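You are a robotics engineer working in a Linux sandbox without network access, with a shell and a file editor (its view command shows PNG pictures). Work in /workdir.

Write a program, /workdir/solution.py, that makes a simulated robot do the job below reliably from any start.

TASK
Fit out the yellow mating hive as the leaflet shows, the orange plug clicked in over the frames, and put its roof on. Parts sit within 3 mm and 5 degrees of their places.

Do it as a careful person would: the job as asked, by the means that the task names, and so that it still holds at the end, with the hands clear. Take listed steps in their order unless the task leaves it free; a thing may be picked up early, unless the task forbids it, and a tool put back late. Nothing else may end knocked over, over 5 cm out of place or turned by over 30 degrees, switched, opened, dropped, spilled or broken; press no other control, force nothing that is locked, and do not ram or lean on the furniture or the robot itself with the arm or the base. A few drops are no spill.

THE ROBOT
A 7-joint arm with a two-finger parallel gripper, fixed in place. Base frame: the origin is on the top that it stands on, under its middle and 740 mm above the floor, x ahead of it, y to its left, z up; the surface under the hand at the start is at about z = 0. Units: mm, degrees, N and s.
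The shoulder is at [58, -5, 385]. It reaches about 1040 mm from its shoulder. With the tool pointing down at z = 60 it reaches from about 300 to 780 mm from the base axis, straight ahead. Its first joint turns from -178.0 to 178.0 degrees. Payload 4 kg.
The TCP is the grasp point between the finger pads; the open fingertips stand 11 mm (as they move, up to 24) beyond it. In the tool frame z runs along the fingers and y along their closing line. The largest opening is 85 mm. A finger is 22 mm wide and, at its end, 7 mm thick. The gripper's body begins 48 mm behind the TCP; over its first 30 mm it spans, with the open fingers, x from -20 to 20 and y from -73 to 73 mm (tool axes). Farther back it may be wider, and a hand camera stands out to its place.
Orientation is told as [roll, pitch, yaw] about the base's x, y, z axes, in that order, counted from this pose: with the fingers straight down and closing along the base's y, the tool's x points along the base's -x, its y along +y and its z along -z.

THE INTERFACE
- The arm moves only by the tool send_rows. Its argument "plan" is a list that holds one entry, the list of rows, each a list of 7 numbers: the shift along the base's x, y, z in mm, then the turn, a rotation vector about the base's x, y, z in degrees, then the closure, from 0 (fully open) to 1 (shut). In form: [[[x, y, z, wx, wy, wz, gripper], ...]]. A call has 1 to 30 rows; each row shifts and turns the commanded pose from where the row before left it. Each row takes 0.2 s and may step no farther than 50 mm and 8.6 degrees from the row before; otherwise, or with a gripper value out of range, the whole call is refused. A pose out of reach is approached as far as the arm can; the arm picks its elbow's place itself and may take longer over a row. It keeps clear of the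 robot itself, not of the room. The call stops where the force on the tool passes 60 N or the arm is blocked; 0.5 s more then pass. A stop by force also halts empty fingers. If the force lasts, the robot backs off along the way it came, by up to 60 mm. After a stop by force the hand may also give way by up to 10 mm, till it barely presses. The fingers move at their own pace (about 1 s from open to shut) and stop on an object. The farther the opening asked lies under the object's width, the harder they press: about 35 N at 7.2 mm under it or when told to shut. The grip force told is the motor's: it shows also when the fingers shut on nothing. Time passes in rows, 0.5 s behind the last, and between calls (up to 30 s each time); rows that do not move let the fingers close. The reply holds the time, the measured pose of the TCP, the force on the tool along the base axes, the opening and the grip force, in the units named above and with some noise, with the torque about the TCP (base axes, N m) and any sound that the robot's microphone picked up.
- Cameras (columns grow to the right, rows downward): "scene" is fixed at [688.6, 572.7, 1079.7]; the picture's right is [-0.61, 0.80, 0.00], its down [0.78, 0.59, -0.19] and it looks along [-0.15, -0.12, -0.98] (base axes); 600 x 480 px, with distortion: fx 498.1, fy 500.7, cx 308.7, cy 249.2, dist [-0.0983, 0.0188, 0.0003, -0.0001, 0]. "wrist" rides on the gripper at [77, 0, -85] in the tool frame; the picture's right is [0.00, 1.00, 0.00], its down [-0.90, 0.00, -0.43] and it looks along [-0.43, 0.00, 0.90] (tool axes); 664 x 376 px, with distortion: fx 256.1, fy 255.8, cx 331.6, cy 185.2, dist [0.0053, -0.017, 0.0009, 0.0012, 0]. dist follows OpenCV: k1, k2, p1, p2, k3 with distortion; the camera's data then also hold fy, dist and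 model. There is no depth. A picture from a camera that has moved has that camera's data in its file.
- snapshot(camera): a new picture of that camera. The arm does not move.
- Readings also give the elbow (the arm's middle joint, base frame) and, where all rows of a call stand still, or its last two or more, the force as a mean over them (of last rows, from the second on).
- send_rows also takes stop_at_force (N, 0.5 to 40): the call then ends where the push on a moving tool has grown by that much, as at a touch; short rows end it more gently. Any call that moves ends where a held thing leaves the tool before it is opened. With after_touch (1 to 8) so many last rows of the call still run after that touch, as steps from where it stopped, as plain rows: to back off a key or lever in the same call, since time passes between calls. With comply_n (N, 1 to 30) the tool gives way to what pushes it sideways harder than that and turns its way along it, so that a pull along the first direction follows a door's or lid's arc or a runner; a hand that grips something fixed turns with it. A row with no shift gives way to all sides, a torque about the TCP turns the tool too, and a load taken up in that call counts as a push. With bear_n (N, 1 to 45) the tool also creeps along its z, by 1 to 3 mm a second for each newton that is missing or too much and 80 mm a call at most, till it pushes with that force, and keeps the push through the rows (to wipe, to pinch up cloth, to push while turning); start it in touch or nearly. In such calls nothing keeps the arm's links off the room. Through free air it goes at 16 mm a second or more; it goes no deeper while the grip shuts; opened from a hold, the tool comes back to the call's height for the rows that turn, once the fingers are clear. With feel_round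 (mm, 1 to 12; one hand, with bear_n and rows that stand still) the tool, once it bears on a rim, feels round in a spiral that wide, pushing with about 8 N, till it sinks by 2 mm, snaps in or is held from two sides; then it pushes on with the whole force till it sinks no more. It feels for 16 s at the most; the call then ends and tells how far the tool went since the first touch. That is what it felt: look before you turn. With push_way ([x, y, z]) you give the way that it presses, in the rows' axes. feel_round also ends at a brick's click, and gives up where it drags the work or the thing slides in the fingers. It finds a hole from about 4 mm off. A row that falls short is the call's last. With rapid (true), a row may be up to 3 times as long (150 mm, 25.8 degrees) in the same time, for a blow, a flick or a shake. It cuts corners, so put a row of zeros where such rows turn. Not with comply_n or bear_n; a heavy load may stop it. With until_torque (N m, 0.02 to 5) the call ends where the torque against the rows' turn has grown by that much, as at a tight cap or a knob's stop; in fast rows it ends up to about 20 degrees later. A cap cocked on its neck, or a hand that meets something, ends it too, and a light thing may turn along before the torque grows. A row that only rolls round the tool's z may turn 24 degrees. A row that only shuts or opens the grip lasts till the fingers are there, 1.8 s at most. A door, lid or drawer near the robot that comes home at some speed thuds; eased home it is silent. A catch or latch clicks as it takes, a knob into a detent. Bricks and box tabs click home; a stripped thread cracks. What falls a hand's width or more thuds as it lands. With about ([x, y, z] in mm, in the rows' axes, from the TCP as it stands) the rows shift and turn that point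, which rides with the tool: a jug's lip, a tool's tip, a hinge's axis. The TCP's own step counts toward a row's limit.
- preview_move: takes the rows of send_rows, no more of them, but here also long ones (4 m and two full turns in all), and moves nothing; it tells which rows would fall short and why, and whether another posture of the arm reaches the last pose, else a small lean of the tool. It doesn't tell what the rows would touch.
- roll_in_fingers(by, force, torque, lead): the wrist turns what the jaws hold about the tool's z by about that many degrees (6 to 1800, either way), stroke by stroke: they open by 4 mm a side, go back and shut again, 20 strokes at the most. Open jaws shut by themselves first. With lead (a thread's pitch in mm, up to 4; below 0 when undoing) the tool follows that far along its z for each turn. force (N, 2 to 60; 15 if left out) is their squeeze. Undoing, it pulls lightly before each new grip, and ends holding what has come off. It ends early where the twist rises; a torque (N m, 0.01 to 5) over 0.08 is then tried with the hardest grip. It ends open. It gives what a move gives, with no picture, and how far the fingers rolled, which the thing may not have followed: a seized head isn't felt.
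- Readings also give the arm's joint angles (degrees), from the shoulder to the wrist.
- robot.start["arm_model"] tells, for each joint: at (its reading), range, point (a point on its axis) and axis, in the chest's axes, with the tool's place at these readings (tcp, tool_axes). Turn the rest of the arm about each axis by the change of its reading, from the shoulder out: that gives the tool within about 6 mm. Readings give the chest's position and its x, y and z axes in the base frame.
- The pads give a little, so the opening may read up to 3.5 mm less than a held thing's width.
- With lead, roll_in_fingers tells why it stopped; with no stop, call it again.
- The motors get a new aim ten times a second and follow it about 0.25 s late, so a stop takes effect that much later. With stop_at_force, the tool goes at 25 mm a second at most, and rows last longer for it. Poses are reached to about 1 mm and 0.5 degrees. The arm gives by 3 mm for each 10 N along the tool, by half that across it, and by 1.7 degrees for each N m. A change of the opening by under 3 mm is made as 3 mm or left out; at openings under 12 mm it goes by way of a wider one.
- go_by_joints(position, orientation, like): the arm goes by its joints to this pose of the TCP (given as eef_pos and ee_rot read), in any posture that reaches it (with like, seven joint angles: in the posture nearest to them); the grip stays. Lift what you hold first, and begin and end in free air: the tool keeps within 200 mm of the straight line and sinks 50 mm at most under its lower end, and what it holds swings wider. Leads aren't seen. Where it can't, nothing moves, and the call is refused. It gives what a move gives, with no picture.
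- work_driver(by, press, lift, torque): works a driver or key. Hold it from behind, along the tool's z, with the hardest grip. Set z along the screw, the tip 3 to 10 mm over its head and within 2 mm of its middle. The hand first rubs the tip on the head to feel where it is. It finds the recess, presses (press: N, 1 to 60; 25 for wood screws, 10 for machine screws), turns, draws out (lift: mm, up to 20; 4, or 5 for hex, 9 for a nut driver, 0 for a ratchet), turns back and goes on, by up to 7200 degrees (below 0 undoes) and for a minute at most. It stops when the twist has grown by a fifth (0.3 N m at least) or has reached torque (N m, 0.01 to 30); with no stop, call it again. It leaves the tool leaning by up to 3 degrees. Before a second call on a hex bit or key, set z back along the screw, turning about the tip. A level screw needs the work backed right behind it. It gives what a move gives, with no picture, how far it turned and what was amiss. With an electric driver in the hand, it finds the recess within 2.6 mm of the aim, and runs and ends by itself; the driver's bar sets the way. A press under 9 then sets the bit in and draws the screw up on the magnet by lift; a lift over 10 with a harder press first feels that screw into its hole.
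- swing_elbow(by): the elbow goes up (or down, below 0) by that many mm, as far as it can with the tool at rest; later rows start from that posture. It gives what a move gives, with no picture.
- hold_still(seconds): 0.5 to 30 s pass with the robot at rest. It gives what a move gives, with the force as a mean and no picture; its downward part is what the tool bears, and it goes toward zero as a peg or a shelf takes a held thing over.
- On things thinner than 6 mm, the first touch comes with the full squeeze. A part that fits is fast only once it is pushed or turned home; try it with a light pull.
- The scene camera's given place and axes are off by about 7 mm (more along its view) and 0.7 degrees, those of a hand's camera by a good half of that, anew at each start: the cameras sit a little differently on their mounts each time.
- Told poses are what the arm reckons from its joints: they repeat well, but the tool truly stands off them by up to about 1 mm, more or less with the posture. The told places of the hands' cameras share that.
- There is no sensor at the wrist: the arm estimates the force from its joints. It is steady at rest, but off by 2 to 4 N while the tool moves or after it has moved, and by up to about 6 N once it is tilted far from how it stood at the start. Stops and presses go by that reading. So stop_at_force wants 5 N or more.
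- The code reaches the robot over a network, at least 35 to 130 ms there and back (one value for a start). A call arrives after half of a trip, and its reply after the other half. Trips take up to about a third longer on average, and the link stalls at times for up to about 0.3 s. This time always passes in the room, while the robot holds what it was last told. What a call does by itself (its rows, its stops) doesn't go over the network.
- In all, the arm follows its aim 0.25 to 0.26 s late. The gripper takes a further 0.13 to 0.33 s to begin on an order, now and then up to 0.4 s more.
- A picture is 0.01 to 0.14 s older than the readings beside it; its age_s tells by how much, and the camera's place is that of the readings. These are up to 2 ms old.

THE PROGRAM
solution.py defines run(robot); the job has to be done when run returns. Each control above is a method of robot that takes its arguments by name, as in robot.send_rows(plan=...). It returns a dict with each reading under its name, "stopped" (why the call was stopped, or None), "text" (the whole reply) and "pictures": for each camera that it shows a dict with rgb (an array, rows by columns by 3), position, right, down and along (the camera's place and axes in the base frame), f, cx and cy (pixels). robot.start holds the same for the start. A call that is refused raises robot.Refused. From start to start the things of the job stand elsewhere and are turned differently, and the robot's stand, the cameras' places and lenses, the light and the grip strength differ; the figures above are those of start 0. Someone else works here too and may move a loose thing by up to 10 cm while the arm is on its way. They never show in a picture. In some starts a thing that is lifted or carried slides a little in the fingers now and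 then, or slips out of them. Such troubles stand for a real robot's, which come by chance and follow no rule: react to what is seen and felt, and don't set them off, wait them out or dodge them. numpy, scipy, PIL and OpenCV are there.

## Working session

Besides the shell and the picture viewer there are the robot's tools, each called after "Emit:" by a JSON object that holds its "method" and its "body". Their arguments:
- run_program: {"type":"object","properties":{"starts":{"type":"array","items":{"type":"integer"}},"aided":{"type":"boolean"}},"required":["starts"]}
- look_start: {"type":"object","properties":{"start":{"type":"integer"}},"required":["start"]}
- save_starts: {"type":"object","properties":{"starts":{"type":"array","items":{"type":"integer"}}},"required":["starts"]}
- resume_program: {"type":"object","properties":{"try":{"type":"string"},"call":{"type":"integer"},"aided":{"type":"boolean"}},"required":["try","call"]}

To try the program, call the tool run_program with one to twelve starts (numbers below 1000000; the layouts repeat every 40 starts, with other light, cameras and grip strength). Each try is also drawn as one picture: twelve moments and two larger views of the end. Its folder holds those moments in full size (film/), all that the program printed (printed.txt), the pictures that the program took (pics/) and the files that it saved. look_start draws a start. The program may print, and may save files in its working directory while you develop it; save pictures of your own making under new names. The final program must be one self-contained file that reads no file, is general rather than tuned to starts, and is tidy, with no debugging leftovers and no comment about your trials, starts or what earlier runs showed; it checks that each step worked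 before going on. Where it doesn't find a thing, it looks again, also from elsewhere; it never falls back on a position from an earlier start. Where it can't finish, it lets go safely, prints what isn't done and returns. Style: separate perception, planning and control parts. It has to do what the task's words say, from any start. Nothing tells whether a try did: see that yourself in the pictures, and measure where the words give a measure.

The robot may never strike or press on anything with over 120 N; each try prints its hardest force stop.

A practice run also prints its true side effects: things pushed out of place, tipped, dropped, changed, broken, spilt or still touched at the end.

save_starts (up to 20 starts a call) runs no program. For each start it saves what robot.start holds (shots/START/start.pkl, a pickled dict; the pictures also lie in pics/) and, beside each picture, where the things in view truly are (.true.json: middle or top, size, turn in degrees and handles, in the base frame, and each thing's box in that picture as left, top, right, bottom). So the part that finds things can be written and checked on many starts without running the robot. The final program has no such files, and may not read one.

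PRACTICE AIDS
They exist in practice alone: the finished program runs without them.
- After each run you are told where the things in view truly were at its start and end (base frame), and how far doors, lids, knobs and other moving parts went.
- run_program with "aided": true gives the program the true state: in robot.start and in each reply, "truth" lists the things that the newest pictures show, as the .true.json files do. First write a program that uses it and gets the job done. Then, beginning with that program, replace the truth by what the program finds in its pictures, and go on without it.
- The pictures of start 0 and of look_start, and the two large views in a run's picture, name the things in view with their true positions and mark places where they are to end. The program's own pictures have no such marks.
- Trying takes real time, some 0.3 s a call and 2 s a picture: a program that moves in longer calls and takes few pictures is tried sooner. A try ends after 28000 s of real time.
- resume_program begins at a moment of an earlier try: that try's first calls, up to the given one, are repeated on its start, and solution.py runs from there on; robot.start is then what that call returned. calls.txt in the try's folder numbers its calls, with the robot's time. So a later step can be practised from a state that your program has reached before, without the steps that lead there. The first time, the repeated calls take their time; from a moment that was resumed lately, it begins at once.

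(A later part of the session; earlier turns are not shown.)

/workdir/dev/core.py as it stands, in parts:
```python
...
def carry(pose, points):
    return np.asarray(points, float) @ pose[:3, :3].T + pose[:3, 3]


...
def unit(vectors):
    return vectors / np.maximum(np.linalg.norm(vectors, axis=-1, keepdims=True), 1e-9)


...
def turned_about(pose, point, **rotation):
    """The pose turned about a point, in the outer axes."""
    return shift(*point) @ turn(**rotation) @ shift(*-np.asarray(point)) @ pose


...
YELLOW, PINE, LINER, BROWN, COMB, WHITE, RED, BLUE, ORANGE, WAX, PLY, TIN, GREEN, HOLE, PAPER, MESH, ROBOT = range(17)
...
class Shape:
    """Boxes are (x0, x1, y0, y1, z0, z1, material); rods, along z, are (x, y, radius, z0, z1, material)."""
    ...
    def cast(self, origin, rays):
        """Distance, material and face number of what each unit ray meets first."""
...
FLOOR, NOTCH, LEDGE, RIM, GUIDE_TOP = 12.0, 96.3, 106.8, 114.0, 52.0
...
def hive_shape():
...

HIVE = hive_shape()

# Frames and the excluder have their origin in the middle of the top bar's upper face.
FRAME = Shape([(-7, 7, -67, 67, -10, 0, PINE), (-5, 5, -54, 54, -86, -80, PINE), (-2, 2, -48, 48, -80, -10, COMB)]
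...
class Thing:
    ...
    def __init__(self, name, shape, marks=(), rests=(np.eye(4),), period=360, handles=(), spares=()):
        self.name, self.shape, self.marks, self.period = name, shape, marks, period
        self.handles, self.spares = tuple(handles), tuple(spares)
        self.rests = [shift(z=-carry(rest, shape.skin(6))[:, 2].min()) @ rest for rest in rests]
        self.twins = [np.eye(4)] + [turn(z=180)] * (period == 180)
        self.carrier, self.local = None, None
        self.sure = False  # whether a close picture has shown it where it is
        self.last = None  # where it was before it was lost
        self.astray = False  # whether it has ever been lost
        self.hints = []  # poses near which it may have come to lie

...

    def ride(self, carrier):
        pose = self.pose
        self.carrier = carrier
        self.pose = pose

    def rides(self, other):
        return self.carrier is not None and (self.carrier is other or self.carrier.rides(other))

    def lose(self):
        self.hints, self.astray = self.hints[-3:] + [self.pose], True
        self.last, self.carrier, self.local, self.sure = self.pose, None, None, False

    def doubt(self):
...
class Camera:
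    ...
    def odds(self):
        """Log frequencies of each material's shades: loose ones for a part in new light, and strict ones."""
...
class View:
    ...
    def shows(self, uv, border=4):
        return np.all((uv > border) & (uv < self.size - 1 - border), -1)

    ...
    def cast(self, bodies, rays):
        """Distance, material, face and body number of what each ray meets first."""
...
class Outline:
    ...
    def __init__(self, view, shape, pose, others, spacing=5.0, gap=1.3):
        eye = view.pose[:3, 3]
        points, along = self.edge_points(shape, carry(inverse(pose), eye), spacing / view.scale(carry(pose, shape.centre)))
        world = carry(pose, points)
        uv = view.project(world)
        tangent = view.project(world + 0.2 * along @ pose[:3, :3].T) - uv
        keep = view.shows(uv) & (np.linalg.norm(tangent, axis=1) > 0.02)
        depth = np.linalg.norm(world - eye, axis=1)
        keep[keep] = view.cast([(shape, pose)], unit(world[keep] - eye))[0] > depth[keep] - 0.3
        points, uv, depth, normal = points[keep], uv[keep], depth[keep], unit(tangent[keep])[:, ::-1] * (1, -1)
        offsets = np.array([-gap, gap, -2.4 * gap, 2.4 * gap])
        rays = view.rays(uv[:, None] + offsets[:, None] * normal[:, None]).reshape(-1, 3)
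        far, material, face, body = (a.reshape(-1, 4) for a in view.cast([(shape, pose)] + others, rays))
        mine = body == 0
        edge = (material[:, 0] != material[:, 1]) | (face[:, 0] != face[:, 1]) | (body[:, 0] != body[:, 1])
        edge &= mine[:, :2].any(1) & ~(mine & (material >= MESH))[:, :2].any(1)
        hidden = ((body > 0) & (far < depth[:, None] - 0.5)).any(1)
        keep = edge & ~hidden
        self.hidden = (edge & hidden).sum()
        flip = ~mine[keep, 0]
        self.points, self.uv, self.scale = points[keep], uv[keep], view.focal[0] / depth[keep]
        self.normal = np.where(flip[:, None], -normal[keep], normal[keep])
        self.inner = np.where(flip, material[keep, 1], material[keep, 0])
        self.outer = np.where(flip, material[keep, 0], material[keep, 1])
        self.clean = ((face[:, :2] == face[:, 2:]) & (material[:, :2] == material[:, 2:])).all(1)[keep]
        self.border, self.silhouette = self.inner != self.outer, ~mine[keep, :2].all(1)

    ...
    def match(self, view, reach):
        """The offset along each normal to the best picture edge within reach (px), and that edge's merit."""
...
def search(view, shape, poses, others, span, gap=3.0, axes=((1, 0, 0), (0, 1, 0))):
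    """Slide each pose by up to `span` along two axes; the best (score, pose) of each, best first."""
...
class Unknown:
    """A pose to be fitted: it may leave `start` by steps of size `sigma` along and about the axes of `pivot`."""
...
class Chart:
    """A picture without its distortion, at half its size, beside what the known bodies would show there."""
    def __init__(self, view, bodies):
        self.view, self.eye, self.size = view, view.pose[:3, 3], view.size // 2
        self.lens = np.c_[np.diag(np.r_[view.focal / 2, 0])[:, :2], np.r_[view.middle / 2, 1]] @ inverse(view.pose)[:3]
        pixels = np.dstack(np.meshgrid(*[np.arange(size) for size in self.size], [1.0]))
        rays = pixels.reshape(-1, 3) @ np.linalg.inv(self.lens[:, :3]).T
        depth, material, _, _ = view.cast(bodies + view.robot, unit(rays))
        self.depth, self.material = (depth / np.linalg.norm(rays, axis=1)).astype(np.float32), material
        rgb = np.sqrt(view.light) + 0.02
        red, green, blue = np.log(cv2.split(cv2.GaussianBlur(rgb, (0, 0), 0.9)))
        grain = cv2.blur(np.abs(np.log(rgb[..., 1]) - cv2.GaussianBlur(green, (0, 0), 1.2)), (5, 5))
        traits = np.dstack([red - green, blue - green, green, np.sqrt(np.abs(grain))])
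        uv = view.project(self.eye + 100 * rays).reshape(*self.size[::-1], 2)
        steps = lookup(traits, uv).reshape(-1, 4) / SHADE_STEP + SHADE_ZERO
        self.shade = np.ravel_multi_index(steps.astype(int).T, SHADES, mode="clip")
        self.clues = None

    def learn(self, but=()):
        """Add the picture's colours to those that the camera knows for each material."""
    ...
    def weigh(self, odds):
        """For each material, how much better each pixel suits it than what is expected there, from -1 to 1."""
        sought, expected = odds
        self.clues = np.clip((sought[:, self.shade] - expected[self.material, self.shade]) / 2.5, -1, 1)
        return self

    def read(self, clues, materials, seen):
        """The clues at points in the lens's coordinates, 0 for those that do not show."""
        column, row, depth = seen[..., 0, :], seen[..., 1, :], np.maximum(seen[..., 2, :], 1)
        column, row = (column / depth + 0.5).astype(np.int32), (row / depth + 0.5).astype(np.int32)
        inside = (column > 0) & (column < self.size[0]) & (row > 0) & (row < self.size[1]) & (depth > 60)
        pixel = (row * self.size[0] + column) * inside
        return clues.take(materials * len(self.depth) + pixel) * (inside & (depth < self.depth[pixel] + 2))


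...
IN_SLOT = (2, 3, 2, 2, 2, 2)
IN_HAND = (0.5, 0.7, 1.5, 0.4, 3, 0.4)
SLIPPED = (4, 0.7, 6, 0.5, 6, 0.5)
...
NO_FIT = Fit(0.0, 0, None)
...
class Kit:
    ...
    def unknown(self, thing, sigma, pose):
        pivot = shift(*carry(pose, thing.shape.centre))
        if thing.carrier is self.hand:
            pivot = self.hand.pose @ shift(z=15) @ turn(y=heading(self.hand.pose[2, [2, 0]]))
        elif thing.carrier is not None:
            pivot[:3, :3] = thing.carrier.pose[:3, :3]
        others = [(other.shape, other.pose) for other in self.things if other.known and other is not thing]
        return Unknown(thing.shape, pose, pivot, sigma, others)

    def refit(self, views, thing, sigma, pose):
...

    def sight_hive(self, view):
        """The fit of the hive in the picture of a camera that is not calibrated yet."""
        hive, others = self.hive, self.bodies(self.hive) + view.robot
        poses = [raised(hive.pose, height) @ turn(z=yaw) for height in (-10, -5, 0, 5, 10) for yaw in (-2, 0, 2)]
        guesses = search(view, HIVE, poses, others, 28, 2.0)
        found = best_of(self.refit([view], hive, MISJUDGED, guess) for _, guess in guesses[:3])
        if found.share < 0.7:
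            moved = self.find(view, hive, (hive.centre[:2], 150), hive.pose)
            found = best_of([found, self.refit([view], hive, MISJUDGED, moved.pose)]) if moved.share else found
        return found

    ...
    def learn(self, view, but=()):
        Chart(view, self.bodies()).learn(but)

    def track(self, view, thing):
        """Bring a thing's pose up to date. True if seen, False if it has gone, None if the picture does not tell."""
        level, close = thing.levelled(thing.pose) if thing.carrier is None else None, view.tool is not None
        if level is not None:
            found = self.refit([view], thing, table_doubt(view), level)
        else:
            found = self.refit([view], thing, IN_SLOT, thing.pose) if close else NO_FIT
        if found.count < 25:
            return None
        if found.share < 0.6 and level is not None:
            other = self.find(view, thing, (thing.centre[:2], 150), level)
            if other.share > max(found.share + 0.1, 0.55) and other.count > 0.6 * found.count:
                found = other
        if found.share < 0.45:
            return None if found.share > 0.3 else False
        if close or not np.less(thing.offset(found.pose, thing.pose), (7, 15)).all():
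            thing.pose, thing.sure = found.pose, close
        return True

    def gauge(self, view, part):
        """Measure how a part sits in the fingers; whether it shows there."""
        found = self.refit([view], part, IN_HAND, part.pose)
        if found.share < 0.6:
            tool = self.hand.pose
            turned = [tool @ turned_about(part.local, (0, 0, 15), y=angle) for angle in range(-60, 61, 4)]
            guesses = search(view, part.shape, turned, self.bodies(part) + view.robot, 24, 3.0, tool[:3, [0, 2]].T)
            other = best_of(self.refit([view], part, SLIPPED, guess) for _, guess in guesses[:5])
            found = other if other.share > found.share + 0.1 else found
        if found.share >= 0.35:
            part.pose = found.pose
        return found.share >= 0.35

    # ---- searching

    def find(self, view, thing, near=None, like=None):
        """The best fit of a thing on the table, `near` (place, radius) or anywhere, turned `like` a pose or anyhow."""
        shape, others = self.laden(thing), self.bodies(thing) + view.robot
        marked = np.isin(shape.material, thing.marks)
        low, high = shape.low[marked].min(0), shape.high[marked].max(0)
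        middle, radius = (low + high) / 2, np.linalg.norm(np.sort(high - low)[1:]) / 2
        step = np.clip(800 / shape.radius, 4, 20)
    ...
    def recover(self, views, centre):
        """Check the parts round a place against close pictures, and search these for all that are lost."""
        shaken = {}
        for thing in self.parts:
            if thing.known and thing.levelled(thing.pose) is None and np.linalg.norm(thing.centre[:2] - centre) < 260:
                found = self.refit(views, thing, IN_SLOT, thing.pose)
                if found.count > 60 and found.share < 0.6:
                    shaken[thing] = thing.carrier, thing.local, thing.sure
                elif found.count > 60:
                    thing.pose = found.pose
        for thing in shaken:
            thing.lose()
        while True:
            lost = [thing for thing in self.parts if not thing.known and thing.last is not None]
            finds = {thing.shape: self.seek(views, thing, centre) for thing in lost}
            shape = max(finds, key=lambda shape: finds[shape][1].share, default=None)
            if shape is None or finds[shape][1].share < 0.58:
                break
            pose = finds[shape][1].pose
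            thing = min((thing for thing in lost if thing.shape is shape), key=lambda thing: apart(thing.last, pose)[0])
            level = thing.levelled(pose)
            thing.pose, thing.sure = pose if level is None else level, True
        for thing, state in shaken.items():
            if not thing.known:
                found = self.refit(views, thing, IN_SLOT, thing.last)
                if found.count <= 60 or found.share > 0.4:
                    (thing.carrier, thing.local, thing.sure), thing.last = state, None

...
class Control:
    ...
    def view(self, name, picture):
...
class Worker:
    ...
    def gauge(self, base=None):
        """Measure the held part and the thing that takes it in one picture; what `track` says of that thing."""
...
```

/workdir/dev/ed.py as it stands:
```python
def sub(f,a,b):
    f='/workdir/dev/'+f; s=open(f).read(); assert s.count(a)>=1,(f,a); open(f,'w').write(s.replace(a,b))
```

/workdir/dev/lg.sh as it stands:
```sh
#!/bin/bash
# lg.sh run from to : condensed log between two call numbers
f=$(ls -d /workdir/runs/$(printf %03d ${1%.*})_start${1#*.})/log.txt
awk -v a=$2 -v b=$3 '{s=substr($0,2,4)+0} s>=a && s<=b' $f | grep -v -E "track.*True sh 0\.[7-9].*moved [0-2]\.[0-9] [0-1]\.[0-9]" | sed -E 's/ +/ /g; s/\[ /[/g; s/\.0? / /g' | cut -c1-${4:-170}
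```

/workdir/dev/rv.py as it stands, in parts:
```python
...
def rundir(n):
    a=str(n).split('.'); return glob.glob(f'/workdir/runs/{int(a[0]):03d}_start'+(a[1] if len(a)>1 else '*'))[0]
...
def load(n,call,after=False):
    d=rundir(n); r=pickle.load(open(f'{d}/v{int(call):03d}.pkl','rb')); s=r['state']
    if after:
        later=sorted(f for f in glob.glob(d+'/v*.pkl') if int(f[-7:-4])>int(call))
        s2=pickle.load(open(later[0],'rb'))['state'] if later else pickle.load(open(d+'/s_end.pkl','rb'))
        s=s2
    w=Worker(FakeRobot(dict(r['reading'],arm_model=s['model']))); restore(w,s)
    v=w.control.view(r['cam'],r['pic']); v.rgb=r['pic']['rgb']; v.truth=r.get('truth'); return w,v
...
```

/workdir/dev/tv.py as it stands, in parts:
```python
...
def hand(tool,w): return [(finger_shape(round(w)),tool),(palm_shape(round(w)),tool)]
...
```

```bash
cd /workdir/dev; export OMP_NUM_THREADS=1; cat ed.py; ls ../runs | tr '\n' ' '; grep -h "gauge" ../runs/019_*/log.txt ../runs/016_*/log.txt| sed -E 's/ +/ /g; s/\[ /[/g' | awk '{print $3,$4,$5, $NF, $(NF-1), $(NF-2)}' | wc -l;  ./lg.sh 19.17 203 771 | grep -v -E "track|seek" | cut -c1-150 | head -120
```

```text
def sub(f,a,b):
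    f='/workdir/dev/'+f; s=open(f).read(); assert s.count(a)>=1,(f,a); open(f,'w').write(s.replace(a,b))
002_start1 004_start1 005_start1 006_start1 007_start1 008_start1 009_start1 010_start1 011_start1 012_start1 013_start0 013_start2 013_start3 013_start4 013_start5 013_start6 014_start2 014_start4 015_start4 016_start17 016_start2 016_start31 016_start38 017_start10 017_start11 017_start7 017_start8 017_start9 018_start10 018_start11 018_start7 018_start8 018_start9 019_start17 019_start31 175
[203 364s] find gate W sh 0.96 n 216 [432.2 33.5 3.5] 
[203 364s] plan gate cost 9.2 w50 gc1.9 tw0 open 68/62 way [0 0 1.] tilt 41->28 entry 80 
[203 364s] > pinch gate
[217 384s] set_opening width 50 F [1.1, -0.4, -0.1] 
[218 386s] > insert gate
[223 395s] gauge gate True sh 0.67 n 170 dpart [-0.2 -0.8 -0.5 -0.3 0 -0.1] in hive [-51.8 -83.5 125 6.4 0 0.2] TRUE[0 0.1 -0.5] 
[229 402s] gauge gate True sh 0.79 n 168 dpart [0.1 -0 -0.4 -0.1 -0 -0.1] in hive [-52.2 -73.9 58.5 6.3 0.1 -0.1] TRUE[0 0.6 -0.5] 
[236 409s] gauge gate True sh 0.79 n 154 dpart [-0.3 -1.9 0.3 -1.7 0.1 0.1] in hive [-52.3 -74.2 46 5.2 -0.1 0 ] TRUE[-0.4 0.4 -1.2] 
[238 414s] > verify gate
[240 415s] == feeder cpu 118
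[242 416s] plan feeder cost 1.9 w12 gc0.8 tw0 open 30/24 way [0 0 1.] tilt 5->5 entry 116 
[242 416s] > pinch feeder
[254 435s] set_opening width 12 F [0.0, 2.5, 0.9] 
[255 437s] > insert feeder
[260 443s] gauge feeder True sh 0.96 n 262 dpart [0.6 0.2 -0.6 -0 -0.5 0.1] in hive [78.5 -0.2 128.1 0.1 -0.3 -0.2] TRUE[-0.7 0.3 0.7] 
[266 448s] gauge feeder True sh 0.95 n 262 dpart [-0 0.1 0 0.1 0 0 ] in hive [77.4 -0.1 98.2 0.4 0.3 -0.4] TRUE[-0.7 0.5 0.2] 
[273 460s] gauge feeder True sh 0.91 n 75 dpart [-0.3 0.2 -0.1 0.1 0.2 0.1] in hive [76.6 0.3 10.9 0.4 0.2 -0.3] TRUE[-0.6 0.4 0.3] 
[276 466s] > verify feeder
[278 467s] == excluder cpu 122
[280 468s] plan excluder cost 4.2 w8 gc1.5 tw0 open 26/20 way [0 0 1.] tilt 0->0 entry 114 (4.1s)
[280 468s] > pinch excluder
[295 491s] set_opening width 8 F [-0.5, 2.2, 0.7] 
[296 493s] > insert excluder
[301 499s] gauge excluder True sh 0.93 n 87 dpart [-0.1 -0.1 0.1 -0.9 0 0.1] in hive [42.2 0.2 222.3 -0.5 -0.1 0.2] TRUE[0.2 1 0.2] 
[307 507s] gauge excluder True sh 0.94 n 87 dpart [-0 -0.4 -0.1 -1.2 0 0 ] in hive [42.3 0.2 128.4 -1.1 0.3 -0.3] TRUE[-0.1 -0.4 0.2] 
[314 516s] gauge excluder True sh 0.93 n 76 dpart [-0 0.1 0.1 0.1 0 -0 ] in hive [41.5 0.4 107.8 0.3 -0.3 0 ] TRUE[0.1 0.6 0.5] 
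[316 520s] > verify excluder
[318 521s] == frame 1 cpu 130
[320 522s] plan frame 1 cost 2.9 w14 gc0.9 tw0 open 32/19 way [0 0 1.] tilt 5->5 entry 105 
[320 522s] > pinch frame 1
[333 541s] set_opening width 14 F [-0.2, 3.0, 1.6] 
[334 543s] > insert frame 1
[339 549s] gauge frame 1 True sh 0.93 n 97 dpart [-0.2 -1 -1.5 1 -0 0.1] in hive [16.4 -0.5 211.6 0.9 -0.2 -0.4] TRUE[-1.2 0.9 0.7] 
[345 556s] gauge frame 1 True sh 0.94 n 97 dpart [-0.1 -0.1 -0.2 -0.7 -0 0.1] in hive [16.2 -0 128.8 -0.7 0.4 -0.3] TRUE[-1.1 -0.2 1.4] 
[352 564s] gauge frame 1 True sh 0.88 n 85 dpart [-0 -0 0.1 -0.1 0 -0 ] in hive [15.6 0.8 107.6 -0.1 -0.1 0.1] TRUE[-0.7 0.1 0.6] 
[354 568s] > verify frame 1
[356 568s] == frame 2 cpu 135
[358 569s] plan frame 2 cost 2.3 w14 gc0.9 tw0 open 32/22 way [0 0 1.] tilt 4->5 entry 105 
[358 569s] > pinch frame 2
[370 585s] set_opening width 14 F [0.2, 0.7, 0.9] 
[371 587s] > insert frame 2
[376 595s] gauge frame 2 True sh 0.93 n 97 dpart [-0.1 -0.9 -1.4 2.6 -0 0.1] in hive [-18 -1.3 211.8 2.4 -0.1 0.2] TRUE[0.5 -0.4 2.2] 
[381 599s] gauge frame 2 True sh 0.94 n 97 dpart [-0 -0 0.1 0.4 -0 -0 ] in hive [-18.1 0.2 212.2 0.6 -0.1 -0.3] TRUE[-0.5 -0 2 ] 
[387 606s] gauge frame 2 True sh 0.94 n 97 dpart [-0 -0 0 0 -0 0.] in hive [-17.6 0.1 129 0.2 0 0.2] TRUE[-0.4 -0.4 1.4] 
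[394 614s] gauge frame 2 True sh 0.91 n 82 dpart [-0 0.1 0.2 0.3 -0 -0 ] in hive [-17.8 0.3 108.2 0.1 0 0.2] TRUE[-0.7 -0.4 1.8] 
[396 618s] > verify frame 2
[398 619s] == frame 3 cpu 138
[400 620s] plan frame 3 cost 2.4 w14 gc0.9 tw0 open 32/26 way [0 0 1.] tilt 9->10 entry 105 
[400 620s] > pinch frame 3
[413 637s] set_opening width 14 F [0.2, 1.5, 1.1] 
[414 639s] > insert frame 3
[419 647s] gauge frame 3 True sh 0.82 n 132 dpart [-0.1 -0.1 -0.5 0.5 0.5 0.2] in hive [-51.4 0.3 212.8 0.4 0.5 -0.3] TRUE[-1.1 1.5 0.6] 
[425 654s] gauge frame 3 True sh 0.94 n 97 dpart [-0.1 -0.1 -0.4 -0.6 -0 -0 ] in hive [-52.1 -0.7 128.1 -0.7 -0.1 -0.3] TRUE[-1.2 -0 0.3] 
[432 664s] gauge frame 3 True sh 0.93 n 74 dpart [-0 0 0.1 -0.3 0 -0.1] in hive [-52.4 -0.1 107.6 -0.4 0.1 0.1] TRUE[-1.1 -0.4 0.7] 
[434 670s] > verify frame 3
[436 670s] == frame 4 cpu 144
[438 671s] plan frame 4 cost 4.8 w14 gc1.4 tw0 open 32/19 way [0 0 1.] tilt 19->20 entry 105 (4.1s)
[438 671s] > pinch frame 4
[450 691s] set_opening width 14 F [1.0, 2.6, -2.0] 
[451 694s] > insert frame 4
[456 702s] gauge frame 4 True sh 0.74 n 172 dpart [-0 0.1 0.4 0.1 0.5 0 ] in hive [-86 0.8 213.6 0.4 0.2 -0.3] TRUE[-1 1.9 0.6] 
[462 709s] gauge frame 4 True sh 0.89 n 100 dpart [-0.1 -0.1 -0.3 -0.5 -0 0.1] in hive [-86 -0.3 127.3 -0.7 -0.3 0.3] TRUE[-0.4 0.6 1 ] 
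[469 717s] gauge frame 4 True sh 0.93 n 76 dpart [-0 -0 0.1 -0.1 0 0 ] in hive [-85.9 0.3 107.6 -0.2 -0.2 -0.3] TRUE[-0.6 1.1 0.2] 
[471 721s] > verify frame 4
[473 722s] == check of the inside cpu 149
[473 722s] > verify feeder
[487 740s] plan frame 3 cost 2.8 w14 gc1 tw0 open 22/22 way [-0 -0 1.] tilt 8->10 entry 105 (3.9s)
[487 740s] > pinch frame 3
[500 765s] set_opening width 14 F [-0.6, 0.2, 0.9] 
[501 768s] > insert frame 3
[504 770s] gauge frame 3 True sh 0.73 n 131 dpart [-0.2 -0.1 -0.7 -0.2 0.3 -0.1] in hive [-52 0.4 212.2 -0.4 0.5 0.1] TRUE[-0.6 1.2 1.1] 
[510 778s] gauge frame 3 True sh 0.89 n 95 dpart [0 0 0.1 0.4 -0 0 ] in hive [-51.4 -0.5 128.5 0.6 0.4 0.1] TRUE[-1 2.1 1 ] 
[517 786s] gauge frame 3 True sh 0.92 n 77 dpart [0 -0 -0 0.1 -0 0.1] in hive [-52.2 1.2 108.1 0 -0.1 -0.3] TRUE[-0.7 2.1 1.1] 
[519 792s] > verify frame 3
[523 794s] plan frame 4 cost 6.3 w14 gc1.4 tw0 open 19.0/19 way [-0.1 -0 1 ] tilt 20->20 entry 105 (2.5s)
[523 794s] > pinch frame 4
[535 810s] set_opening width 14 F [-0.1, 0.0, -0.2] 
[536 813s] > insert frame 4
[540 816s] gauge frame 4 True sh 0.63 n 162 dpart [-0.1 0.6 2.4 0.3 -0.6 -0.1] in hive [-86.1 1.3 214.3 0.2 -0.4 -0.2] TRUE[-0.8 -0.8 -3.1] 
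[546 824s] gauge frame 4 True sh 0.89 n 98 dpart [-0 0.1 -0.5 -0.4 -0 -0.1] in hive [-85.3 -0.6 128.3 -0.2 0 0.2] TRUE[-0.9 -0.5 -2.9] 
[551 831s] feel off [0.6 0.8 3.3 0 -0 -0.2] slack 21 
[553 832s] gauge frame 4 True sh 0.92 n 77 dpart [0 0 -0.5 0.7 0 -0.1] in hive [-86.3 -0.7 109.1 0.7 0.1 -0.3] TRUE[-1.1 -0.5 -1.6] 
[555 836s] > verify frame 4
[557 837s] == crown board cpu 162
[559 838s] > inspect crown board
[562 845s] find crown board W sh 0.94 n 347 [793.6 -410 12.1] 
[562 845s] plan crown board cost 2.6 w76 gc1.1 tw0 open 85/85 way [0 0 1.] tilt 30->30 entry 25 
[562 845s] > pinch crown board
[574 864s] set_opening width 76 F [0.6, -0.2, -0.9] 
[575 867s] > insert crown board
[580 876s] gauge crown board True sh 0.84 n 536 dpart [-0.2 -0 -0.3 0 -0.1 0.2] in hive [-0.6 -50.3 132.5 0.1 -0.2 0.1] TRUE[-1.6 -0.3 -0.2] 
[586 883s] gauge crown board True sh 0.75 n 531 dpart [-0.2 0.1 -0.5 -0.1 -0.1 0.1] in hive [-1 -0 117.3 0 -0 0.2] TRUE[-1.3 0.3 -0.1] 
[593 890s] gauge crown board True sh 0.89 n 531 dpart [0.1 0 -0.1 -0.1 -0.3 0 ] in hive [0.4 0.5 107.3 0.1 -0.2 0.3] TRUE[-2 -0.2 -0.3] 
[595 894s] > verify crown board
[597 894s] == plug cpu 166
[599 895s] > inspect plug
[604 903s] find plug W sh 0.84 n 126 [277 -181.3 13.8] 
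[604 903s] plan plug None 
[604 903s] stage plug cost 8.7 w27.5 gc1.3 tw0 open 45.5/39.5 way [0 0 1.] tilt 10->17 entry 30 (32.2s)
[604 903s] > pinch plug
[605 935s] TROUBLE there is no free way
[608 938s] plan plug None 
[608 938s] stage plug cost 8.8 w27.5 gc1.3 tw0 open 45.5/39.5 way [0 0 1.] tilt 10->17 entry 30 (29.2s)
[608 938s] > pinch plug
[622 986s] set_opening width 28 F [-0.9, 0.2, 2.2] 
[623 989s] > lay_down 
[628 996s] gauge plug True sh 0.77 n 97 dpart [1.2 -0.1 -0.5 -0 2.6 -0 ] in hive [236.8 46.9 41.8 -28.9 60.8 44.9] TRUE[0.2 -0.1 0.7] 
[637 1006s] > inspect plug
[640 1009s] find plug W sh 0.87 n 109 [475.8 -140.3 11.4] 
[640 1009s] plan plug cost 4.6 w27.5 gc2.1 tw0 open 45.5/39.5 way [0 0 1.] tilt 33->31 entry 34 (2.3s)
[640 1009s] > pinch plug
[643 1016s] swing [0.4 0.1 0.1 -0.3 0.2 0.1 -0.4]
[654 1039s] set_opening width 27.6 F [0.5, 0.9, 1.4] 
[655 1041s] > insert plug
[660 1049s] gauge plug True sh 0.27 n 139 dpart [0.4 0.3 0.6 0.2 -1 0 ] in hive [-92.9 -38.3 152 3.3 -0.7 149.8] TRUE[-1.3 0.4 0.5] 
[666 1057s] gauge plug True sh 0.49 n 110 dpart [-0.1 -0.1 0.2 -0 0.3 -0 ] in hive [-69.1 -2.5 139 -0.1 -0.1 150.3] TRUE[-0.7 0.7 -0.4] 
[671 1062s] ! send_rows {'stop_at_force': 7} stopped in row 14: touch [] F [2.1, -1.0, 1.7] z 145.5
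[673 1066s] gauge plug False sh 0.10 n 19 dpart [0 0 0 0 0 0.] in hive [-67.8 -1.6 115.5 0.4 -0 149.7] TRUE[-1 0.7 0.1] 
[675 1070s] > verify plug
[679 1072s] plan crown board cost 1.9 w12 gc0.8 tw0 open 30/24 way [0 0 1.] tilt 5->5 entry 25 
```

```bash
cd /workdir/dev; ./lg.sh 19.17 470 490 | cut -c1-150; ./lg.sh 19.17 519 522; ./lg.sh 19.17 673 771 | cut -c1-150 | grep -v "None sh 0.00"
```

```text
[471 721s] > verify frame 4
[473 722s] == check of the inside cpu 149
[473 722s] > verify feeder
[477 728s] track excluder W True sh 0.62 n 161 moved 0.9 0.2 local [42.7 1.2 108.2 0.4 0 0.1] TRUE[-1.2 0.7 -1.1] 
[477 728s] track frame 3 W None sh 0.42 n 370 moved 0 0 local [-52.6 -0.3 107.7 -0.1 -0.4 -0 ] TRUE[-0.6 0 0 ] 
[477 728s] track frame 4 W True sh 0.57 n 183 moved 0.4 0.6 local [-85.5 -0.3 107.8 -0.4 0.1 0.2] TRUE[-0.4 -0.4 -0.1] 
[481 732s] track frame 3 W None sh 0.43 n 397 moved 0 0 local [-52.6 -0.3 107.7 -0.1 -0.4 -0 ] TRUE[0.3 -0 2 ] 
[485 739s] track frame 3 W True sh 0.52 n 285 moved 3 4.2 local [-52.5 2.5 108.2 -2 3.2 0.7] TRUE[-2.5 1.9 1.2] 
[487 740s] plan frame 3 cost 2.8 w14 gc1 tw0 open 22/22 way [-0 -0 1.] tilt 8->10 entry 105 (3.9s)
[487 740s] > pinch frame 3
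[519 792s] > verify frame 3
[673 1066s] gauge plug False sh 0.10 n 19 dpart [0 0 0 0 0 0.] in hive [-67.8 -1.6 115.5 0.4 -0 149.7] TRUE[-1 0.7 0.1] 
[673 1066s] track crown board W True sh 0.61 n 599 moved 2.1 0.3 local [0.1 -0.9 108.4 -0.3 0.2 0 ] TRUE[-2.9 0.8 -0.3] 
[675 1070s] > verify plug
[677 1071s] track plug W True sh 0.53 n 61 moved 0.5 1.1 local [-68.5 0 5.5 0.6 -1 0 ] TRUE[-0.4 1.3 0.6] 
[679 1072s] plan crown board cost 1.9 w12 gc0.8 tw0 open 30/24 way [0 0 1.] tilt 5->5 entry 25 
[679 1072s] > pinch crown board
[685 1085s] track plug W True sh 0.65 n 78 moved 1.1 1.2 local [-69.2 -0.7 6 1.6 -1.7 0 ] TRUE[0.3 0.3 2.1] 
[693 1094s] set_opening width 14 F [-0.3, 2.7, 0.0] 
[694 1097s] > insert crown board
[697 1099s] gauge crown board True sh 0.89 n 473 dpart [-0.3 0.5 0.9 -0.1 -0.4 0.1] in hive [50 0.1 133.1 -0.3 -0.6 0 ] TRUE[-0.4 -0 0.3] 
[703 1106s] gauge crown board True sh 0.87 n 474 dpart [0.1 0 -0.1 0 0 0 ] in hive [-0.2 0.2 119 0.4 0 0.1] TRUE[-0.3 0.4 0.3] 
[710 1112s] gauge crown board True sh 0.92 n 474 dpart [-0 -0 0 -0.2 -0.1 0 ] in hive [0.2 -0.8 107.8 -0.3 -0.2 0 ] TRUE[-0.1 0.4 0.4] 
[712 1117s] > verify crown board
[715 1120s] set_opening width 0 F [0.2, 0.7, -2.8] 
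[721 1126s] ! send_rows {'stop_at_force': 6} stopped in row 10: touch [] F [-0.6, 2.4, 2.0] z 156.2
[728 1134s] ! send_rows {} ['heard: snap'] F [-4.1, 1.8, 26.0] z 155.0
[730 1140s] > verify plug
[732 1140s] track plug W True sh 0.65 n 52 moved 1.3 0.6 local [-68.6 -0.2 5 1.2 -1.2 0 ] TRUE[0.7 0.6 2 ] 
[732 1140s] == roof cpu 244
[734 1141s] plan roof cost 3.7 w18 gc0.8 tw0 open 36/30 way [0 0 1.] tilt 50->50 entry 45 
[734 1141s] > pinch roof
[746 1162s] set_opening width 18 F [2.9, -0.1, -0.9] 
[747 1165s] > insert roof
[752 1174s] gauge roof True sh 0.97 n 396 dpart [-0.7 0.1 0.3 0 -0.2 0.3] in hive [-1.3 129.9 147.7 0.2 0 -0.1] TRUE[-1.3 1 -0.3] 
[758 1184s] gauge roof True sh 0.95 n 397 dpart [-0.3 -0 -0.2 0 -0.2 -0 ] in hive [-2.1 -0.8 138.7 -0.4 -0.2 -0.1] TRUE[-2.2 0.9 0.3] 
[759 1185s] feel off [2.2 0.8 1.1 0.4 0.2 -0.1] slack 140 
[766 1194s] gauge roof True sh 0.94 n 396 dpart [0.2 0.1 -0.1 0 -0.4 -0.1] in hive [-0.5 0.5 101.9 0.2 -0.1 -0.1] TRUE[-1.7 1.1 0.1] 
[768 1198s] > verify roof
[771 1201s] END cpu 249 shots 125
```

```bash
cd /workdir/dev; python rv.py 19.17 1.5 2 - 130 478a 482a 485a 677a
```

```text
Traceback (most recent call last):
  File "/workdir/dev/rv.py", line 38, in <module>
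    w,v=load(n,c.rstrip('argt'),'a' in c)
        ~~~~^^^^^^^^^^^^^^^^^^^^^^^^^^^^^
  File "/workdir/dev/rv.py", line 9, in load
    d=rundir(n); r=pickle.load(open(f'{d}/v{int(call):03d}.pkl','rb')); s=r['state']
                               ~~~~^^^^^^^^^^^^^^^^^^^^^^^^^^^^^^^^^^
FileNotFoundError: [Errno 2] No such file or directory: '/workdir/runs/019_start17/v478.pkl'
```

```bash
cd /workdir/dev; python rv.py 19.17 2 2 frame3 110 477a 481a 485a 485r
```

```text
(no output)
```

View /workdir/view/a.png

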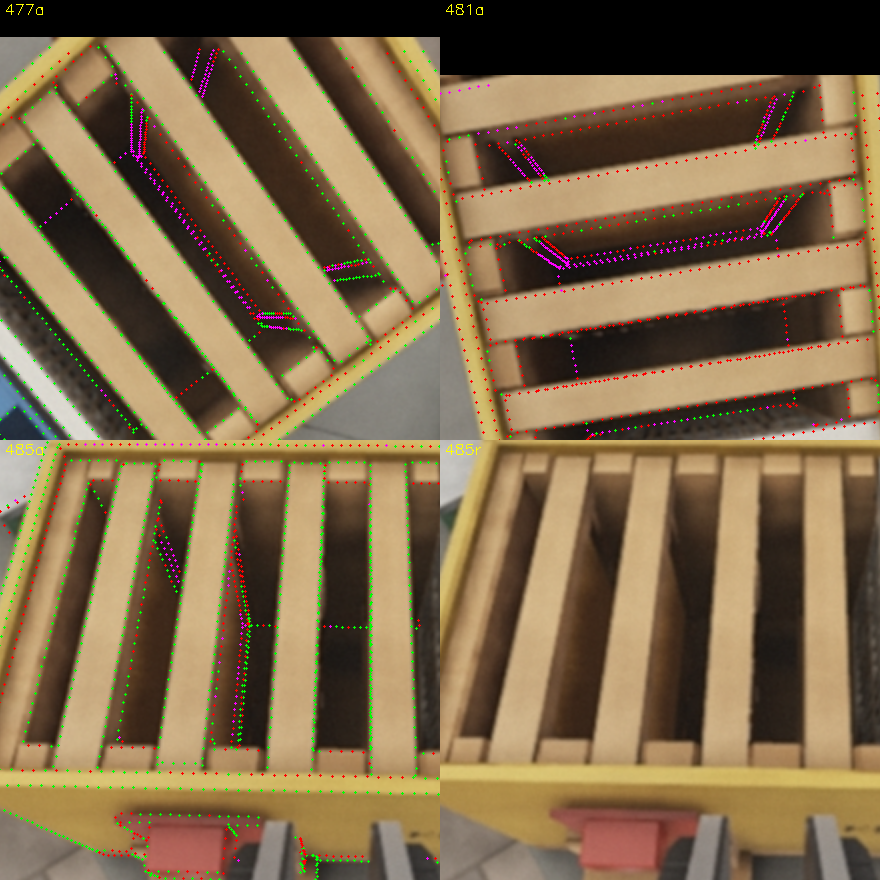

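```bash
cd /workdir/dev; grep -E "^\[(67[3-9]|521|49[0-9]) " ../runs/019_start17/log.txt | sed -E 's/ +/ /g' | cut -c1-150; ./lg.sh 19.31 12 70 | cut -c1-150;  ./lg.sh 19.31 170 240 | grep -v "None sh" | cut -c1-150
```

```text
[492 756s] track hive W True sh 0.79 n 1017.0 moved 1.4 0.4 TRUE[-0.7 0.5 0.3] 
[492 756s] track gate W True sh 0.90 n 115.0 moved 0.3 0.1 local [-52.5 -75.3 12. 0.9 0.2 0. ] TRUE[-0.3 0.8 0.4] 
[492 756s] track frame 1 W True sh 0.46 n 321.0 moved 1.0 1.3 local [ 15.6 1.2 107.7 -0.3 -0.8 -0. ] TRUE[-0.2 0.8 0.6] 
[492 756s] track frame 2 W True sh 0.85 n 249.0 moved 3.5 4.4 local [-17. -0.2 107.9 -0.4 -2.3 -0.4] TRUE[1.9 0.4 0.3] 
[492 756s] track frame 3 W True sh 0.96 n 144.0 moved 0.4 1.2 local [-52.5 1.3 108.2 -1.1 3.1 0. ] TRUE[-3.3 1.3 -0. ] 
[492 756s] track frame 4 W True sh 0.57 n 305.0 moved 4.1 2.9 local [-85.8 -3.5 107.7 -0.5 3. 0.1] TRUE[-2.3 -3.2 0.4] 
[521 793s] track hive W True sh 0.78 n 967.0 moved 0.3 0.1 TRUE[-0.6 0.5 0.3] 
[521 793s] track frame 3 W True sh 0.96 n 137.0 moved 1.1 0.4 local [-52.5 -0.9 107.5 -0. -0.4 -0.1] TRUE[-0.3 1.1 0.8] 
[673 1066s] gauge plug False sh 0.10 n 19.0 dpart [0. 0. 0. 0. 0. 0.] in hive [-67.8 -1.6 115.5 0.4 -0. 149.7] TRUE[-1. 0.7 0.1] 
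[673 1066s] track hive W True sh 0.95 n 225.0 moved 1.0 0.1 TRUE[-2. 1. 0.2] 
[673 1066s] track crown board W True sh 0.61 n 599.0 moved 2.1 0.3 local [ 0.1 -0.9 108.4 -0.3 0.2 0. ] TRUE[-2.9 0.8 -0.3] 
[675 1070s] > verify plug
[677 1071s] track hive W True sh 0.97 n 316.0 moved 1.4 0.1 TRUE[-0.8 1.1 -0.6] 
[677 1071s] track plug W True sh 0.53 n 61.0 moved 0.5 1.1 local [-68.5 0. 5.5 0.6 -1. 0. ] TRUE[-0.4 1.3 0.6] 
[677 1071s] track crown board W True sh 0.73 n 463.0 moved 2.0 0.8 local [ 1.3 -2.1 109.2 0. 0.9 -0. ] TRUE[-0.2 0. -1.8] 
[679 1072s] plan crown board cost 1.9 w12 gc0.8 tw0 open 30/24 way [0. 0. 1.] tilt 5->5 entry 25 
[679 1072s] > pinch crown board
[13 27s] > inspect gate
[17 31s] find gate W sh 0.95 n 168 [550.7 -228 3.5] 
[17 31s] track rack W True sh 0.80 n 48 moved 3 0.5 
[17 31s] plan gate None 
[17 31s] > shunt gate
[17 31s] shunt 18.8 [-37.8 4 0.2 0 0 0 ] at [0 -71.5 111.5] (23.2s)
[17 31s] > pinch hive
[30 74s] set_opening width 5.9 F [-3.0, -0.2, 1.4] 
[31 74s] ! send_rows {'stop_at_force': 30} stopped in row 4: the held thing left the tool [] F [-2.9, 1.1, 0.9] z 138.0
[31 76s] TROUBLE it slipped out of the fingers
[34 78s] plan gate None 
[34 78s] > shunt gate
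[34 78s] shunt 18.9 [-37.8 4.1 -0 0 0 0 ] at [0 -71.5 111.5] (24.5s)
[34 78s] > pinch hive
[46 117s] set_opening width 5.9 F [-3.6, -0.7, -1.2] 
[47 120s] feel off [2.8 3.2 -0.1 0.3 0.3 -0.2] slack 79 
[50 122s] feel off [2.7 3.8 0.5 -0.1 -0.1 -0.3] slack 76 
[53 124s] feel off [2.8 3.7 0.5 -0 -0.1 -0.3] slack 76 
[59 130s] > inspect hive
[63 134s] find hive W sh 0.75 n 556 [503 -417.1 56.9] 
[63 134s] plan gate None 
[63 134s] > shunt gate
[63 134s] shunt 18.6 [-5.8 3.1 -0.6 0.1 0.1 0.3] at [0 -71.5 111.5] (52.2s)
[63 134s] > pinch hive
[170 308s] > verify feeder
[172 309s] == excluder cpu 129
[174 310s] plan excluder cost 3.3 w8 gc1.5 tw0 open 26/20 way [0 0 1.] tilt 0->0 entry 114 (1.7s)
[174 310s] > pinch excluder
[187 330s] set_opening width 8.1 F [-2.1, 0.7, 1.1] 
[188 332s] > insert excluder
[191 337s] ! send_rows {} stopped in row 1: the held thing left the tool [] F [-1.5, -1.0, 0.0] z 251.7
[191 337s] TROUBLE it slipped out of the fingers
[191 337s] > doubt excluder
[194 339s] > hunt excluder
[194 339s] > examine 
[197 342s] track crown board W True sh 0.66 n 258 moved 1.2 0.1 TRUE[1.8 -1.3 0.2] 
[197 342s] track roof W True sh 0.88 n 239 moved 6.4 0.1 TRUE[2 -0.3 0.2] 
[197 342s] track plug W True sh 0.67 n 79 moved 2.7 5.7 TRUE[-1.7 -1.2 0.2] 
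[204 351s] track crown board W True sh 0.75 n 216 moved 3.7 0.3 TRUE[0.9 -4.9 0.2] 
[204 351s] track leaflet W True sh 0.91 n 63 moved 5.5 2.5 TRUE[-18.8 -7.8 1.1] 
[204 351s] seek excluder none (1.6s)
[208 364s] track crown board W True sh 0.84 n 32 moved 5.7 0.4 TRUE[5.4 -1.4 -0 ] 
[208 364s] track roof W True sh 0.64 n 335 moved 0.6 1.2 TRUE[2.3 -1.9 0.2] 
[208 364s] track plug W True sh 0.64 n 83 moved 1 0.9 TRUE[-1.7 -2.2 0.2] 
[208 364s] seek excluder none (1.7s)
[211 370s] track leaflet W True sh 0.70 n 50 moved 4.2 1.4 TRUE[-15 -6.1 1.1] 
[211 370s] track plug W True sh 0.60 n 61 moved 1.2 0.7 TRUE[-1.2 -1.1 0.2] 
[211 370s] seek excluder sh 0.86 n 469 at [482.4 -383.2 59.7] up [-0.04, 0.0, 1.0] TRUE[-0.4 1.2 0.3] (3.5s)
[211 370s] == frame 1 cpu 143
[213 375s] track leaflet S True sh 0.97 n 188 moved 8.1 1 TRUE[-22.7 -3.7 1.1] 
[213 375s] plan frame 1 cost 3 w14 gc0.9 tw0 open 32/19 way [0 0 1.] tilt 0->0 entry 105 (1.6s)
[213 375s] > pinch frame 1
[217 387s] track frame 2 W True sh 0.66 n 215 moved 1 0.6 local [-19.2 0.8 94.4 -0.2 0.3 -0.1] TRUE[0.6 -0.5 -0.1] 
[225 396s] set_opening width 14 F [-1.0, -1.0, 0.9] 
[226 398s] > insert frame 1
[231 404s] gauge frame 1 True sh 0.84 n 100 dpart [0.4 0.2 0.4 -0.8 0.1 -0.1] in hive [16.3 0.7 212.5 -0.5 -0.2 -0.5] TRUE[-0.6 -1 1 ] 
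[237 412s] gauge frame 1 True sh 0.94 n 89 dpart [0.1 0 -0.1 -0.2 0 -0.1] in hive [16.3 0.6 129.3 -0.2 -0.2 0.1] TRUE[-0.1 -1.5 0.8] 
```

```bash
cd /workdir/dev; export OMP_NUM_THREADS=1; cp core.py core_old.py; python - <<'EOF'
from ed import sub
sub('p3_vision.py','''        keep = view.shows(uv) & (np.linalg.norm(tangent, axis=1) > 0.02)
        depth = np.linalg.norm(world - eye, axis=1)
''','''        depth = np.linalg.norm(world - eye, axis=1)
        foreshortened = np.minimum(np.linalg.norm(tangent, axis=1) * depth / (0.17 * view.focal[0]), 1)
        keep = view.shows(uv) & (np.diff(np.floor(np.cumsum(foreshortened) + 0.5), prepend=0) > 0)
''')
sub('p3_vision.py','''        self.depth, self.material = (depth / np.linalg.norm(rays, axis=1)).astype(np.float32), material
''','''        self.depth, self.material = (depth / np.linalg.norm(rays, axis=1)).astype(np.float32), material
        self.rays, self.range = unit(rays), depth
''')
sub('p3_vision.py','''    def read(self, clues, materials, seen):''','''    def support(self, shape, pose):
        """The sum of the clues over the pixels in which a shape would show."""
        depth, material, _, _ = self.view.cast([(shape, pose)], self.rays)
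        shown = np.flatnonzero(depth < self.range)
        return self.clues[material[shown], shown].sum()

    def read(self, clues, materials, seen):''')
sub('p2_models.py','''HIVE = hive_shape()
''','''HIVE = hive_shape()
SHADOW = Shape([(-105, 105, -58, 58, FLOOR, NOTCH - 3, HOLE)])  # where it is too dark to see once parts hang there
''')
sub('p2_models.py','''        self.carrier, self.local = None, None
''','''        self.carrier, self.local = None, None
        self.seat = None  # where it has been fitted to its carrier
''')
sub('p2_models.py','''    def ride(self, carrier):
        pose = self.pose
        self.carrier = carrier
''','''    def ride(self, carrier, seat=None):
        pose = self.pose
        self.carrier, self.seat = carrier, seat
''')
sub('p2_models.py','''        self.last, self.carrier, self.local, self.sure = self.pose, None, None, False
''','''        self.last, self.carrier, self.local, self.seat, self.sure = self.pose, None, None, None, False
''')
sub('p4_kit.py','''IN_HAND =''','''SEATED = (1.2, 1.2, 0.3, 0.3, 0.3, 1)
IN_HAND =''')
sub('p4_kit.py','''        return Unknown(thing.shape, pose, pivot, sigma, others)
''','''        if self.excluder.rides(self.hive) and (thing is self.hive or thing.rides(self.hive)):
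            others.append((SHADOW, self.hive.pose))
        return Unknown(thing.shape, pose, pivot, sigma, others)
''')
sub('p4_kit.py','''    def sight_hive(self, view):''','''    def remeasure(self, views, thing):
        """The fit of a part that does not lie on the table; it is taken to be in its seat if that looks as good."""
        found = self.refit(views, thing, IN_SLOT, thing.pose)
        seated = NO_FIT if thing.seat is None else self.refit(views, thing, SEATED, thing.carrier.pose @ thing.seat)
        return seated if seated.count and seated.share > found.share - 0.07 else found

    def sight_hive(self, view):''')
sub('p4_kit.py','''self.refit([view], thing, IN_SLOT, thing.pose) if close else NO_FIT''','''self.remeasure([view], thing) if close else NO_FIT''')
sub('p4_kit.py','''                found = self.refit(views, thing, IN_SLOT, thing.pose)
                if found.count > 60 and found.share < 0.6:
                    shaken[thing] = thing.carrier, thing.local, thing.sure''','''                found = self.remeasure(views, thing)
                if found.count > 60 and found.share < 0.6:
                    shaken[thing] = thing.carrier, thing.local, thing.seat, thing.sure''')
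sub('p4_kit.py','''(thing.carrier, thing.local, thing.sure), thing.last = state, None''','''(thing.carrier, thing.local, thing.seat, thing.sure), thing.last = state, None''')
sub('p4_kit.py','''            return None if found.share > 0.3 else False
''','''            thing.sure &= found.share > 0.3
            return None if found.share > 0.3 else False
''')
a=open('p4_kit.py').read(); i=a.index('    def gauge('); j=a.index('    # ---- searching')
a=a[:i]+'''    def gauge(self, view, part):
        """Measure how a part sits in the fingers, where it may have turned; whether it shows there."""
        tool, bodies, fits = self.hand.pose, self.bodies(part), [self.refit([view], part, IN_HAND, part.pose)]
        most, span = (60, 24) if fits[0].share < 0.6 else (16, 6)
        turned = [tool @ turned_about(part.local, (0, 0, 15), y=angle) for angle in range(-most, most + 1, 4)]
        guesses = search(view, part.shape, turned, bodies + view.robot, span, 1.5 + span / 16, tool[:3, [0, 2]].T)
        fits += [self.refit([view], part, SLIPPED, guess) for _, guess in guesses[:5]]
        chart = Chart(view, bodies).weigh(view.camera.odds())
        supports = np.array([chart.support(part.shape, found.pose) for found in fits])
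        merits = [found.share for found in fits] + 2 * supports / max(supports.max(), 300)
        merits[0] += 0.08
        found = fits[merits.argmax()]
        self.debug = fits, supports, merits
        if found.share >= 0.35:
            part.pose = found.pose
        return found.share >= 0.35

'''+a[j:]
open('p4_kit.py','w').write(a)
EOF
python mk.py; cat tv.py | head -30
cat > t31.py <<'EOF'
# replay all gauges of aided runs
from rv import *
import sys,re,time
for run in sys.argv[1:]:
    d=rundir(run)
    for l in open(d+'/log.txt'):
        m=re.match(r'\[ *(\d+) .*gauge (.*?) (True|False) .*TRUE(\[.*\])',l)
        if not m: continue
        try: w,v=load(run,m[1])
        except Exception as e: print(run,m[1],repr(e)[:60]); continue
        k=w.kit; part=w.held
        if not v.camera.palette.any():
            k.learn(v)
        tr=[np.array(x['centre']) for x in (v.truth or []) if x['name'].split()[-1] in part.name.split() and 'rest' not in x['name']]
        t=time.time(); r=k.gauge(v,part); t=time.time()-t
        fits,su,me=k.debug
        err=lambda P: min([t-carry(P,part.shape.centre) for t in tr],key=np.linalg.norm)
        b=me.argmax(); e0=np.linalg.norm(err(fits[0].pose)); e=np.linalg.norm(err(part.pose)); eo=np.linalg.norm(np.array(m[4][1:-1].split(),float))
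        print(run,m[1],part.name,r,'old %.1f first %.1f new %.1f'%(eo,e0,e),'pick',b,'sh %.2f/%.2f su %.0f/%.0f'%(fits[0].share,fits[b].share,su[0],su[b]),'%.1fs'%t,flush=True)
EOF
python t31.py 19.17 16.2 14.4 16.31 > /tmp/g1.txt 2>&1 & python t31.py 19.31 16.38 16.17 14.2 > /tmp/g2.txt 2>&1; wait; cat /tmp/g1.txt /tmp/g2.txt > /tmp/g.txt; wc -l /tmp/g.txt; grep -v "pick 0" /tmp/g.txt | head -70
```

```text
import pickle,json,time,sys,glob
from core import *
import meas
np.set_printoptions(precision=2,suppress=True,linewidth=170)
def hand(tool,w): return [(finger_shape(round(w)),tool),(palm_shape(round(w)),tool)]
def xview(run,name,cam,camname='wrist'):
    p=meas.load(run,name,camname); r=pickle.load(open(f'/workdir/runs/{run}/x_{name}.pkl','rb')); w=r.get('gripper_width',85)
    v=View(p,cam,hand(p['tool'],w)[:1],p['tool'] if camname=='wrist' else None); v.rgb=p['rgb']; v.name=p['name']; v.p=p; v.w=w
    return v
GATE_LYING=shift(z=2.9)@turn(x=75.56)
def true_things(th):
    out=[]
    for t in th:
        n=t['name'].split()[-1]; c=t['centre']; Z=turn(z=t['yaw']); P=shift(*c)@Z
        if n=='hive': out.append((n,HIVE,P@shift(0,15,-57)))
        if n=='frame': out.append((n,FRAME,P@shift(z=43)))
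        if n=='excluder': out+= [(n,EXCLUDER,P@shift(z=47.3)),('rack',RACK,P@shift(-98,0,-c[2]))]
        if n=='gate': out.append((n,GATE,shift(c[0],c[1],3.5)@Z@turn(x=75.56)@shift(0,9.5,-40)))
        if n=='feeder': out.append((n,FEEDER,P@shift(z=-45)))
        if n=='board': out.append((n,BOARD,P@shift(z=-c[2])))
        if n=='roof': out.append((n,ROOF,P@shift(z=-31)))
        if n=='plug': out.append((n,PLUG,P@turn(y=90)@shift(z=1.5)))
        if n=='rest': out.append((n,REST,P@shift(z=-12)))
        if n=='leaflet': out.append((n,LEAFLET,P@shift(0,-103,-133)@LEAFLET_LEAN))
    return out
def draw(v,bodies,others=(),s=2,rgb=None):
    im=cv2.resize((v.rgb if rgb is None else rgb)[:,:,::-1],None,fx=s,fy=s,interpolation=cv2.INTER_CUBIC)
    for i,(sh,P) in enumerate(bodies):
        o=Outline(v,sh,P,[b for j,b in enumerate(bodies) if j!=i]+list(others)+v.robot,spacing=8/s)
        if not len(o.uv): continue
211 /tmp/g.txt
19.17 88 gate True old 6.3 first 6.3 new 1.2 pick 3 sh 0.89/0.91 su 690/715 0.3s
19.17 93 gate True old 6.7 first 6.7 new 0.7 pick 4 sh 0.90/0.92 su 652/744 0.3s
19.17 99 gate True old 5.8 first 5.7 new 0.9 pick 1 sh 0.83/0.91 su 673/680 0.3s
19.17 540 frame 4 True old 3.3 first 3.3 new 1.3 pick 2 sh 0.66/0.73 su 817/839 0.3s
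16.2 493 plug True old 2.5 first 2.8 new 4.5 pick 1 sh 0.77/0.88 su 560/564 0.2s
16.2 499 plug True old 3.1 first 3.0 new 2.2 pick 1 sh 0.70/0.82 su 562/577 0.3s
16.31 160 excluder True old 2.0 first 2.0 new 3.0 pick 1 sh 0.91/0.91 su 443/465 0.2s
16.31 173 excluder True old 1.8 first 1.7 new 5.3 pick 3 sh 0.92/0.92 su 676/709 0.2s
16.31 248 frame 3 True old 1.6 first 1.5 new 4.5 pick 1 sh 0.92/0.92 su 90/111 0.2s
19.31 357 frame 4 True old 1.6 first 1.6 new 6.4 pick 1 sh 0.92/0.92 su -48/-31 0.2s
19.31 394 crown board True old 4.7 first 3.1 new 4.1 pick 1 sh 0.60/0.74 su 12637/13146 0.8s
19.31 401 crown board True old 1.2 first 5.1 new 0.8 pick 1 sh 0.57/0.82 su 14186/14542 0.8s
19.31 454 plug True old 1.4 first 1.4 new 2.0 pick 3 sh 0.61/0.78 su 550/531 0.3s
19.31 516 roof True old 25.5 first 7.8 new 8.2 pick 1 sh 0.24/0.64 su 20290/21103 0.7s
19.31 523 roof True old 25.5 first 25.6 new 1.3 pick 1 sh 0.51/0.80 su 21029/21523 0.6s
19.31 532 roof True old 1.0 first 25.2 new 1.1 pick 2 sh 0.42/0.82 su 19263/20351 0.6s
16.38 172 excluder True old 10.0 first 9.9 new 10.6 pick 4 sh 0.73/0.85 su 562/556 0.2s
16.38 179 excluder True old 10.3 first 10.2 new 13.6 pick 2 sh 0.58/0.78 su 607/621 0.4s
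16.38 186 excluder True old 8.7 first 8.8 new 11.5 pick 1 sh 0.64/0.75 su 614/613 0.2s
16.38 193 excluder True old 10.2 first 10.4 new 11.9 pick 3 sh 0.68/0.74 su 570/591 0.3s
16.38 208 excluder True old 8.7 first 8.7 new 10.8 pick 1 sh 0.90/0.89 su 356/374 0.2s
16.17 63 gate True old 1.9 first 2.0 new 2.7 pick 3 sh 0.75/0.91 su 727/739 0.2s
14.2 68 gate True old 0.5 first 1.8 new 0.6 pick 4 sh 0.74/0.84 su 659/657 0.2s
```

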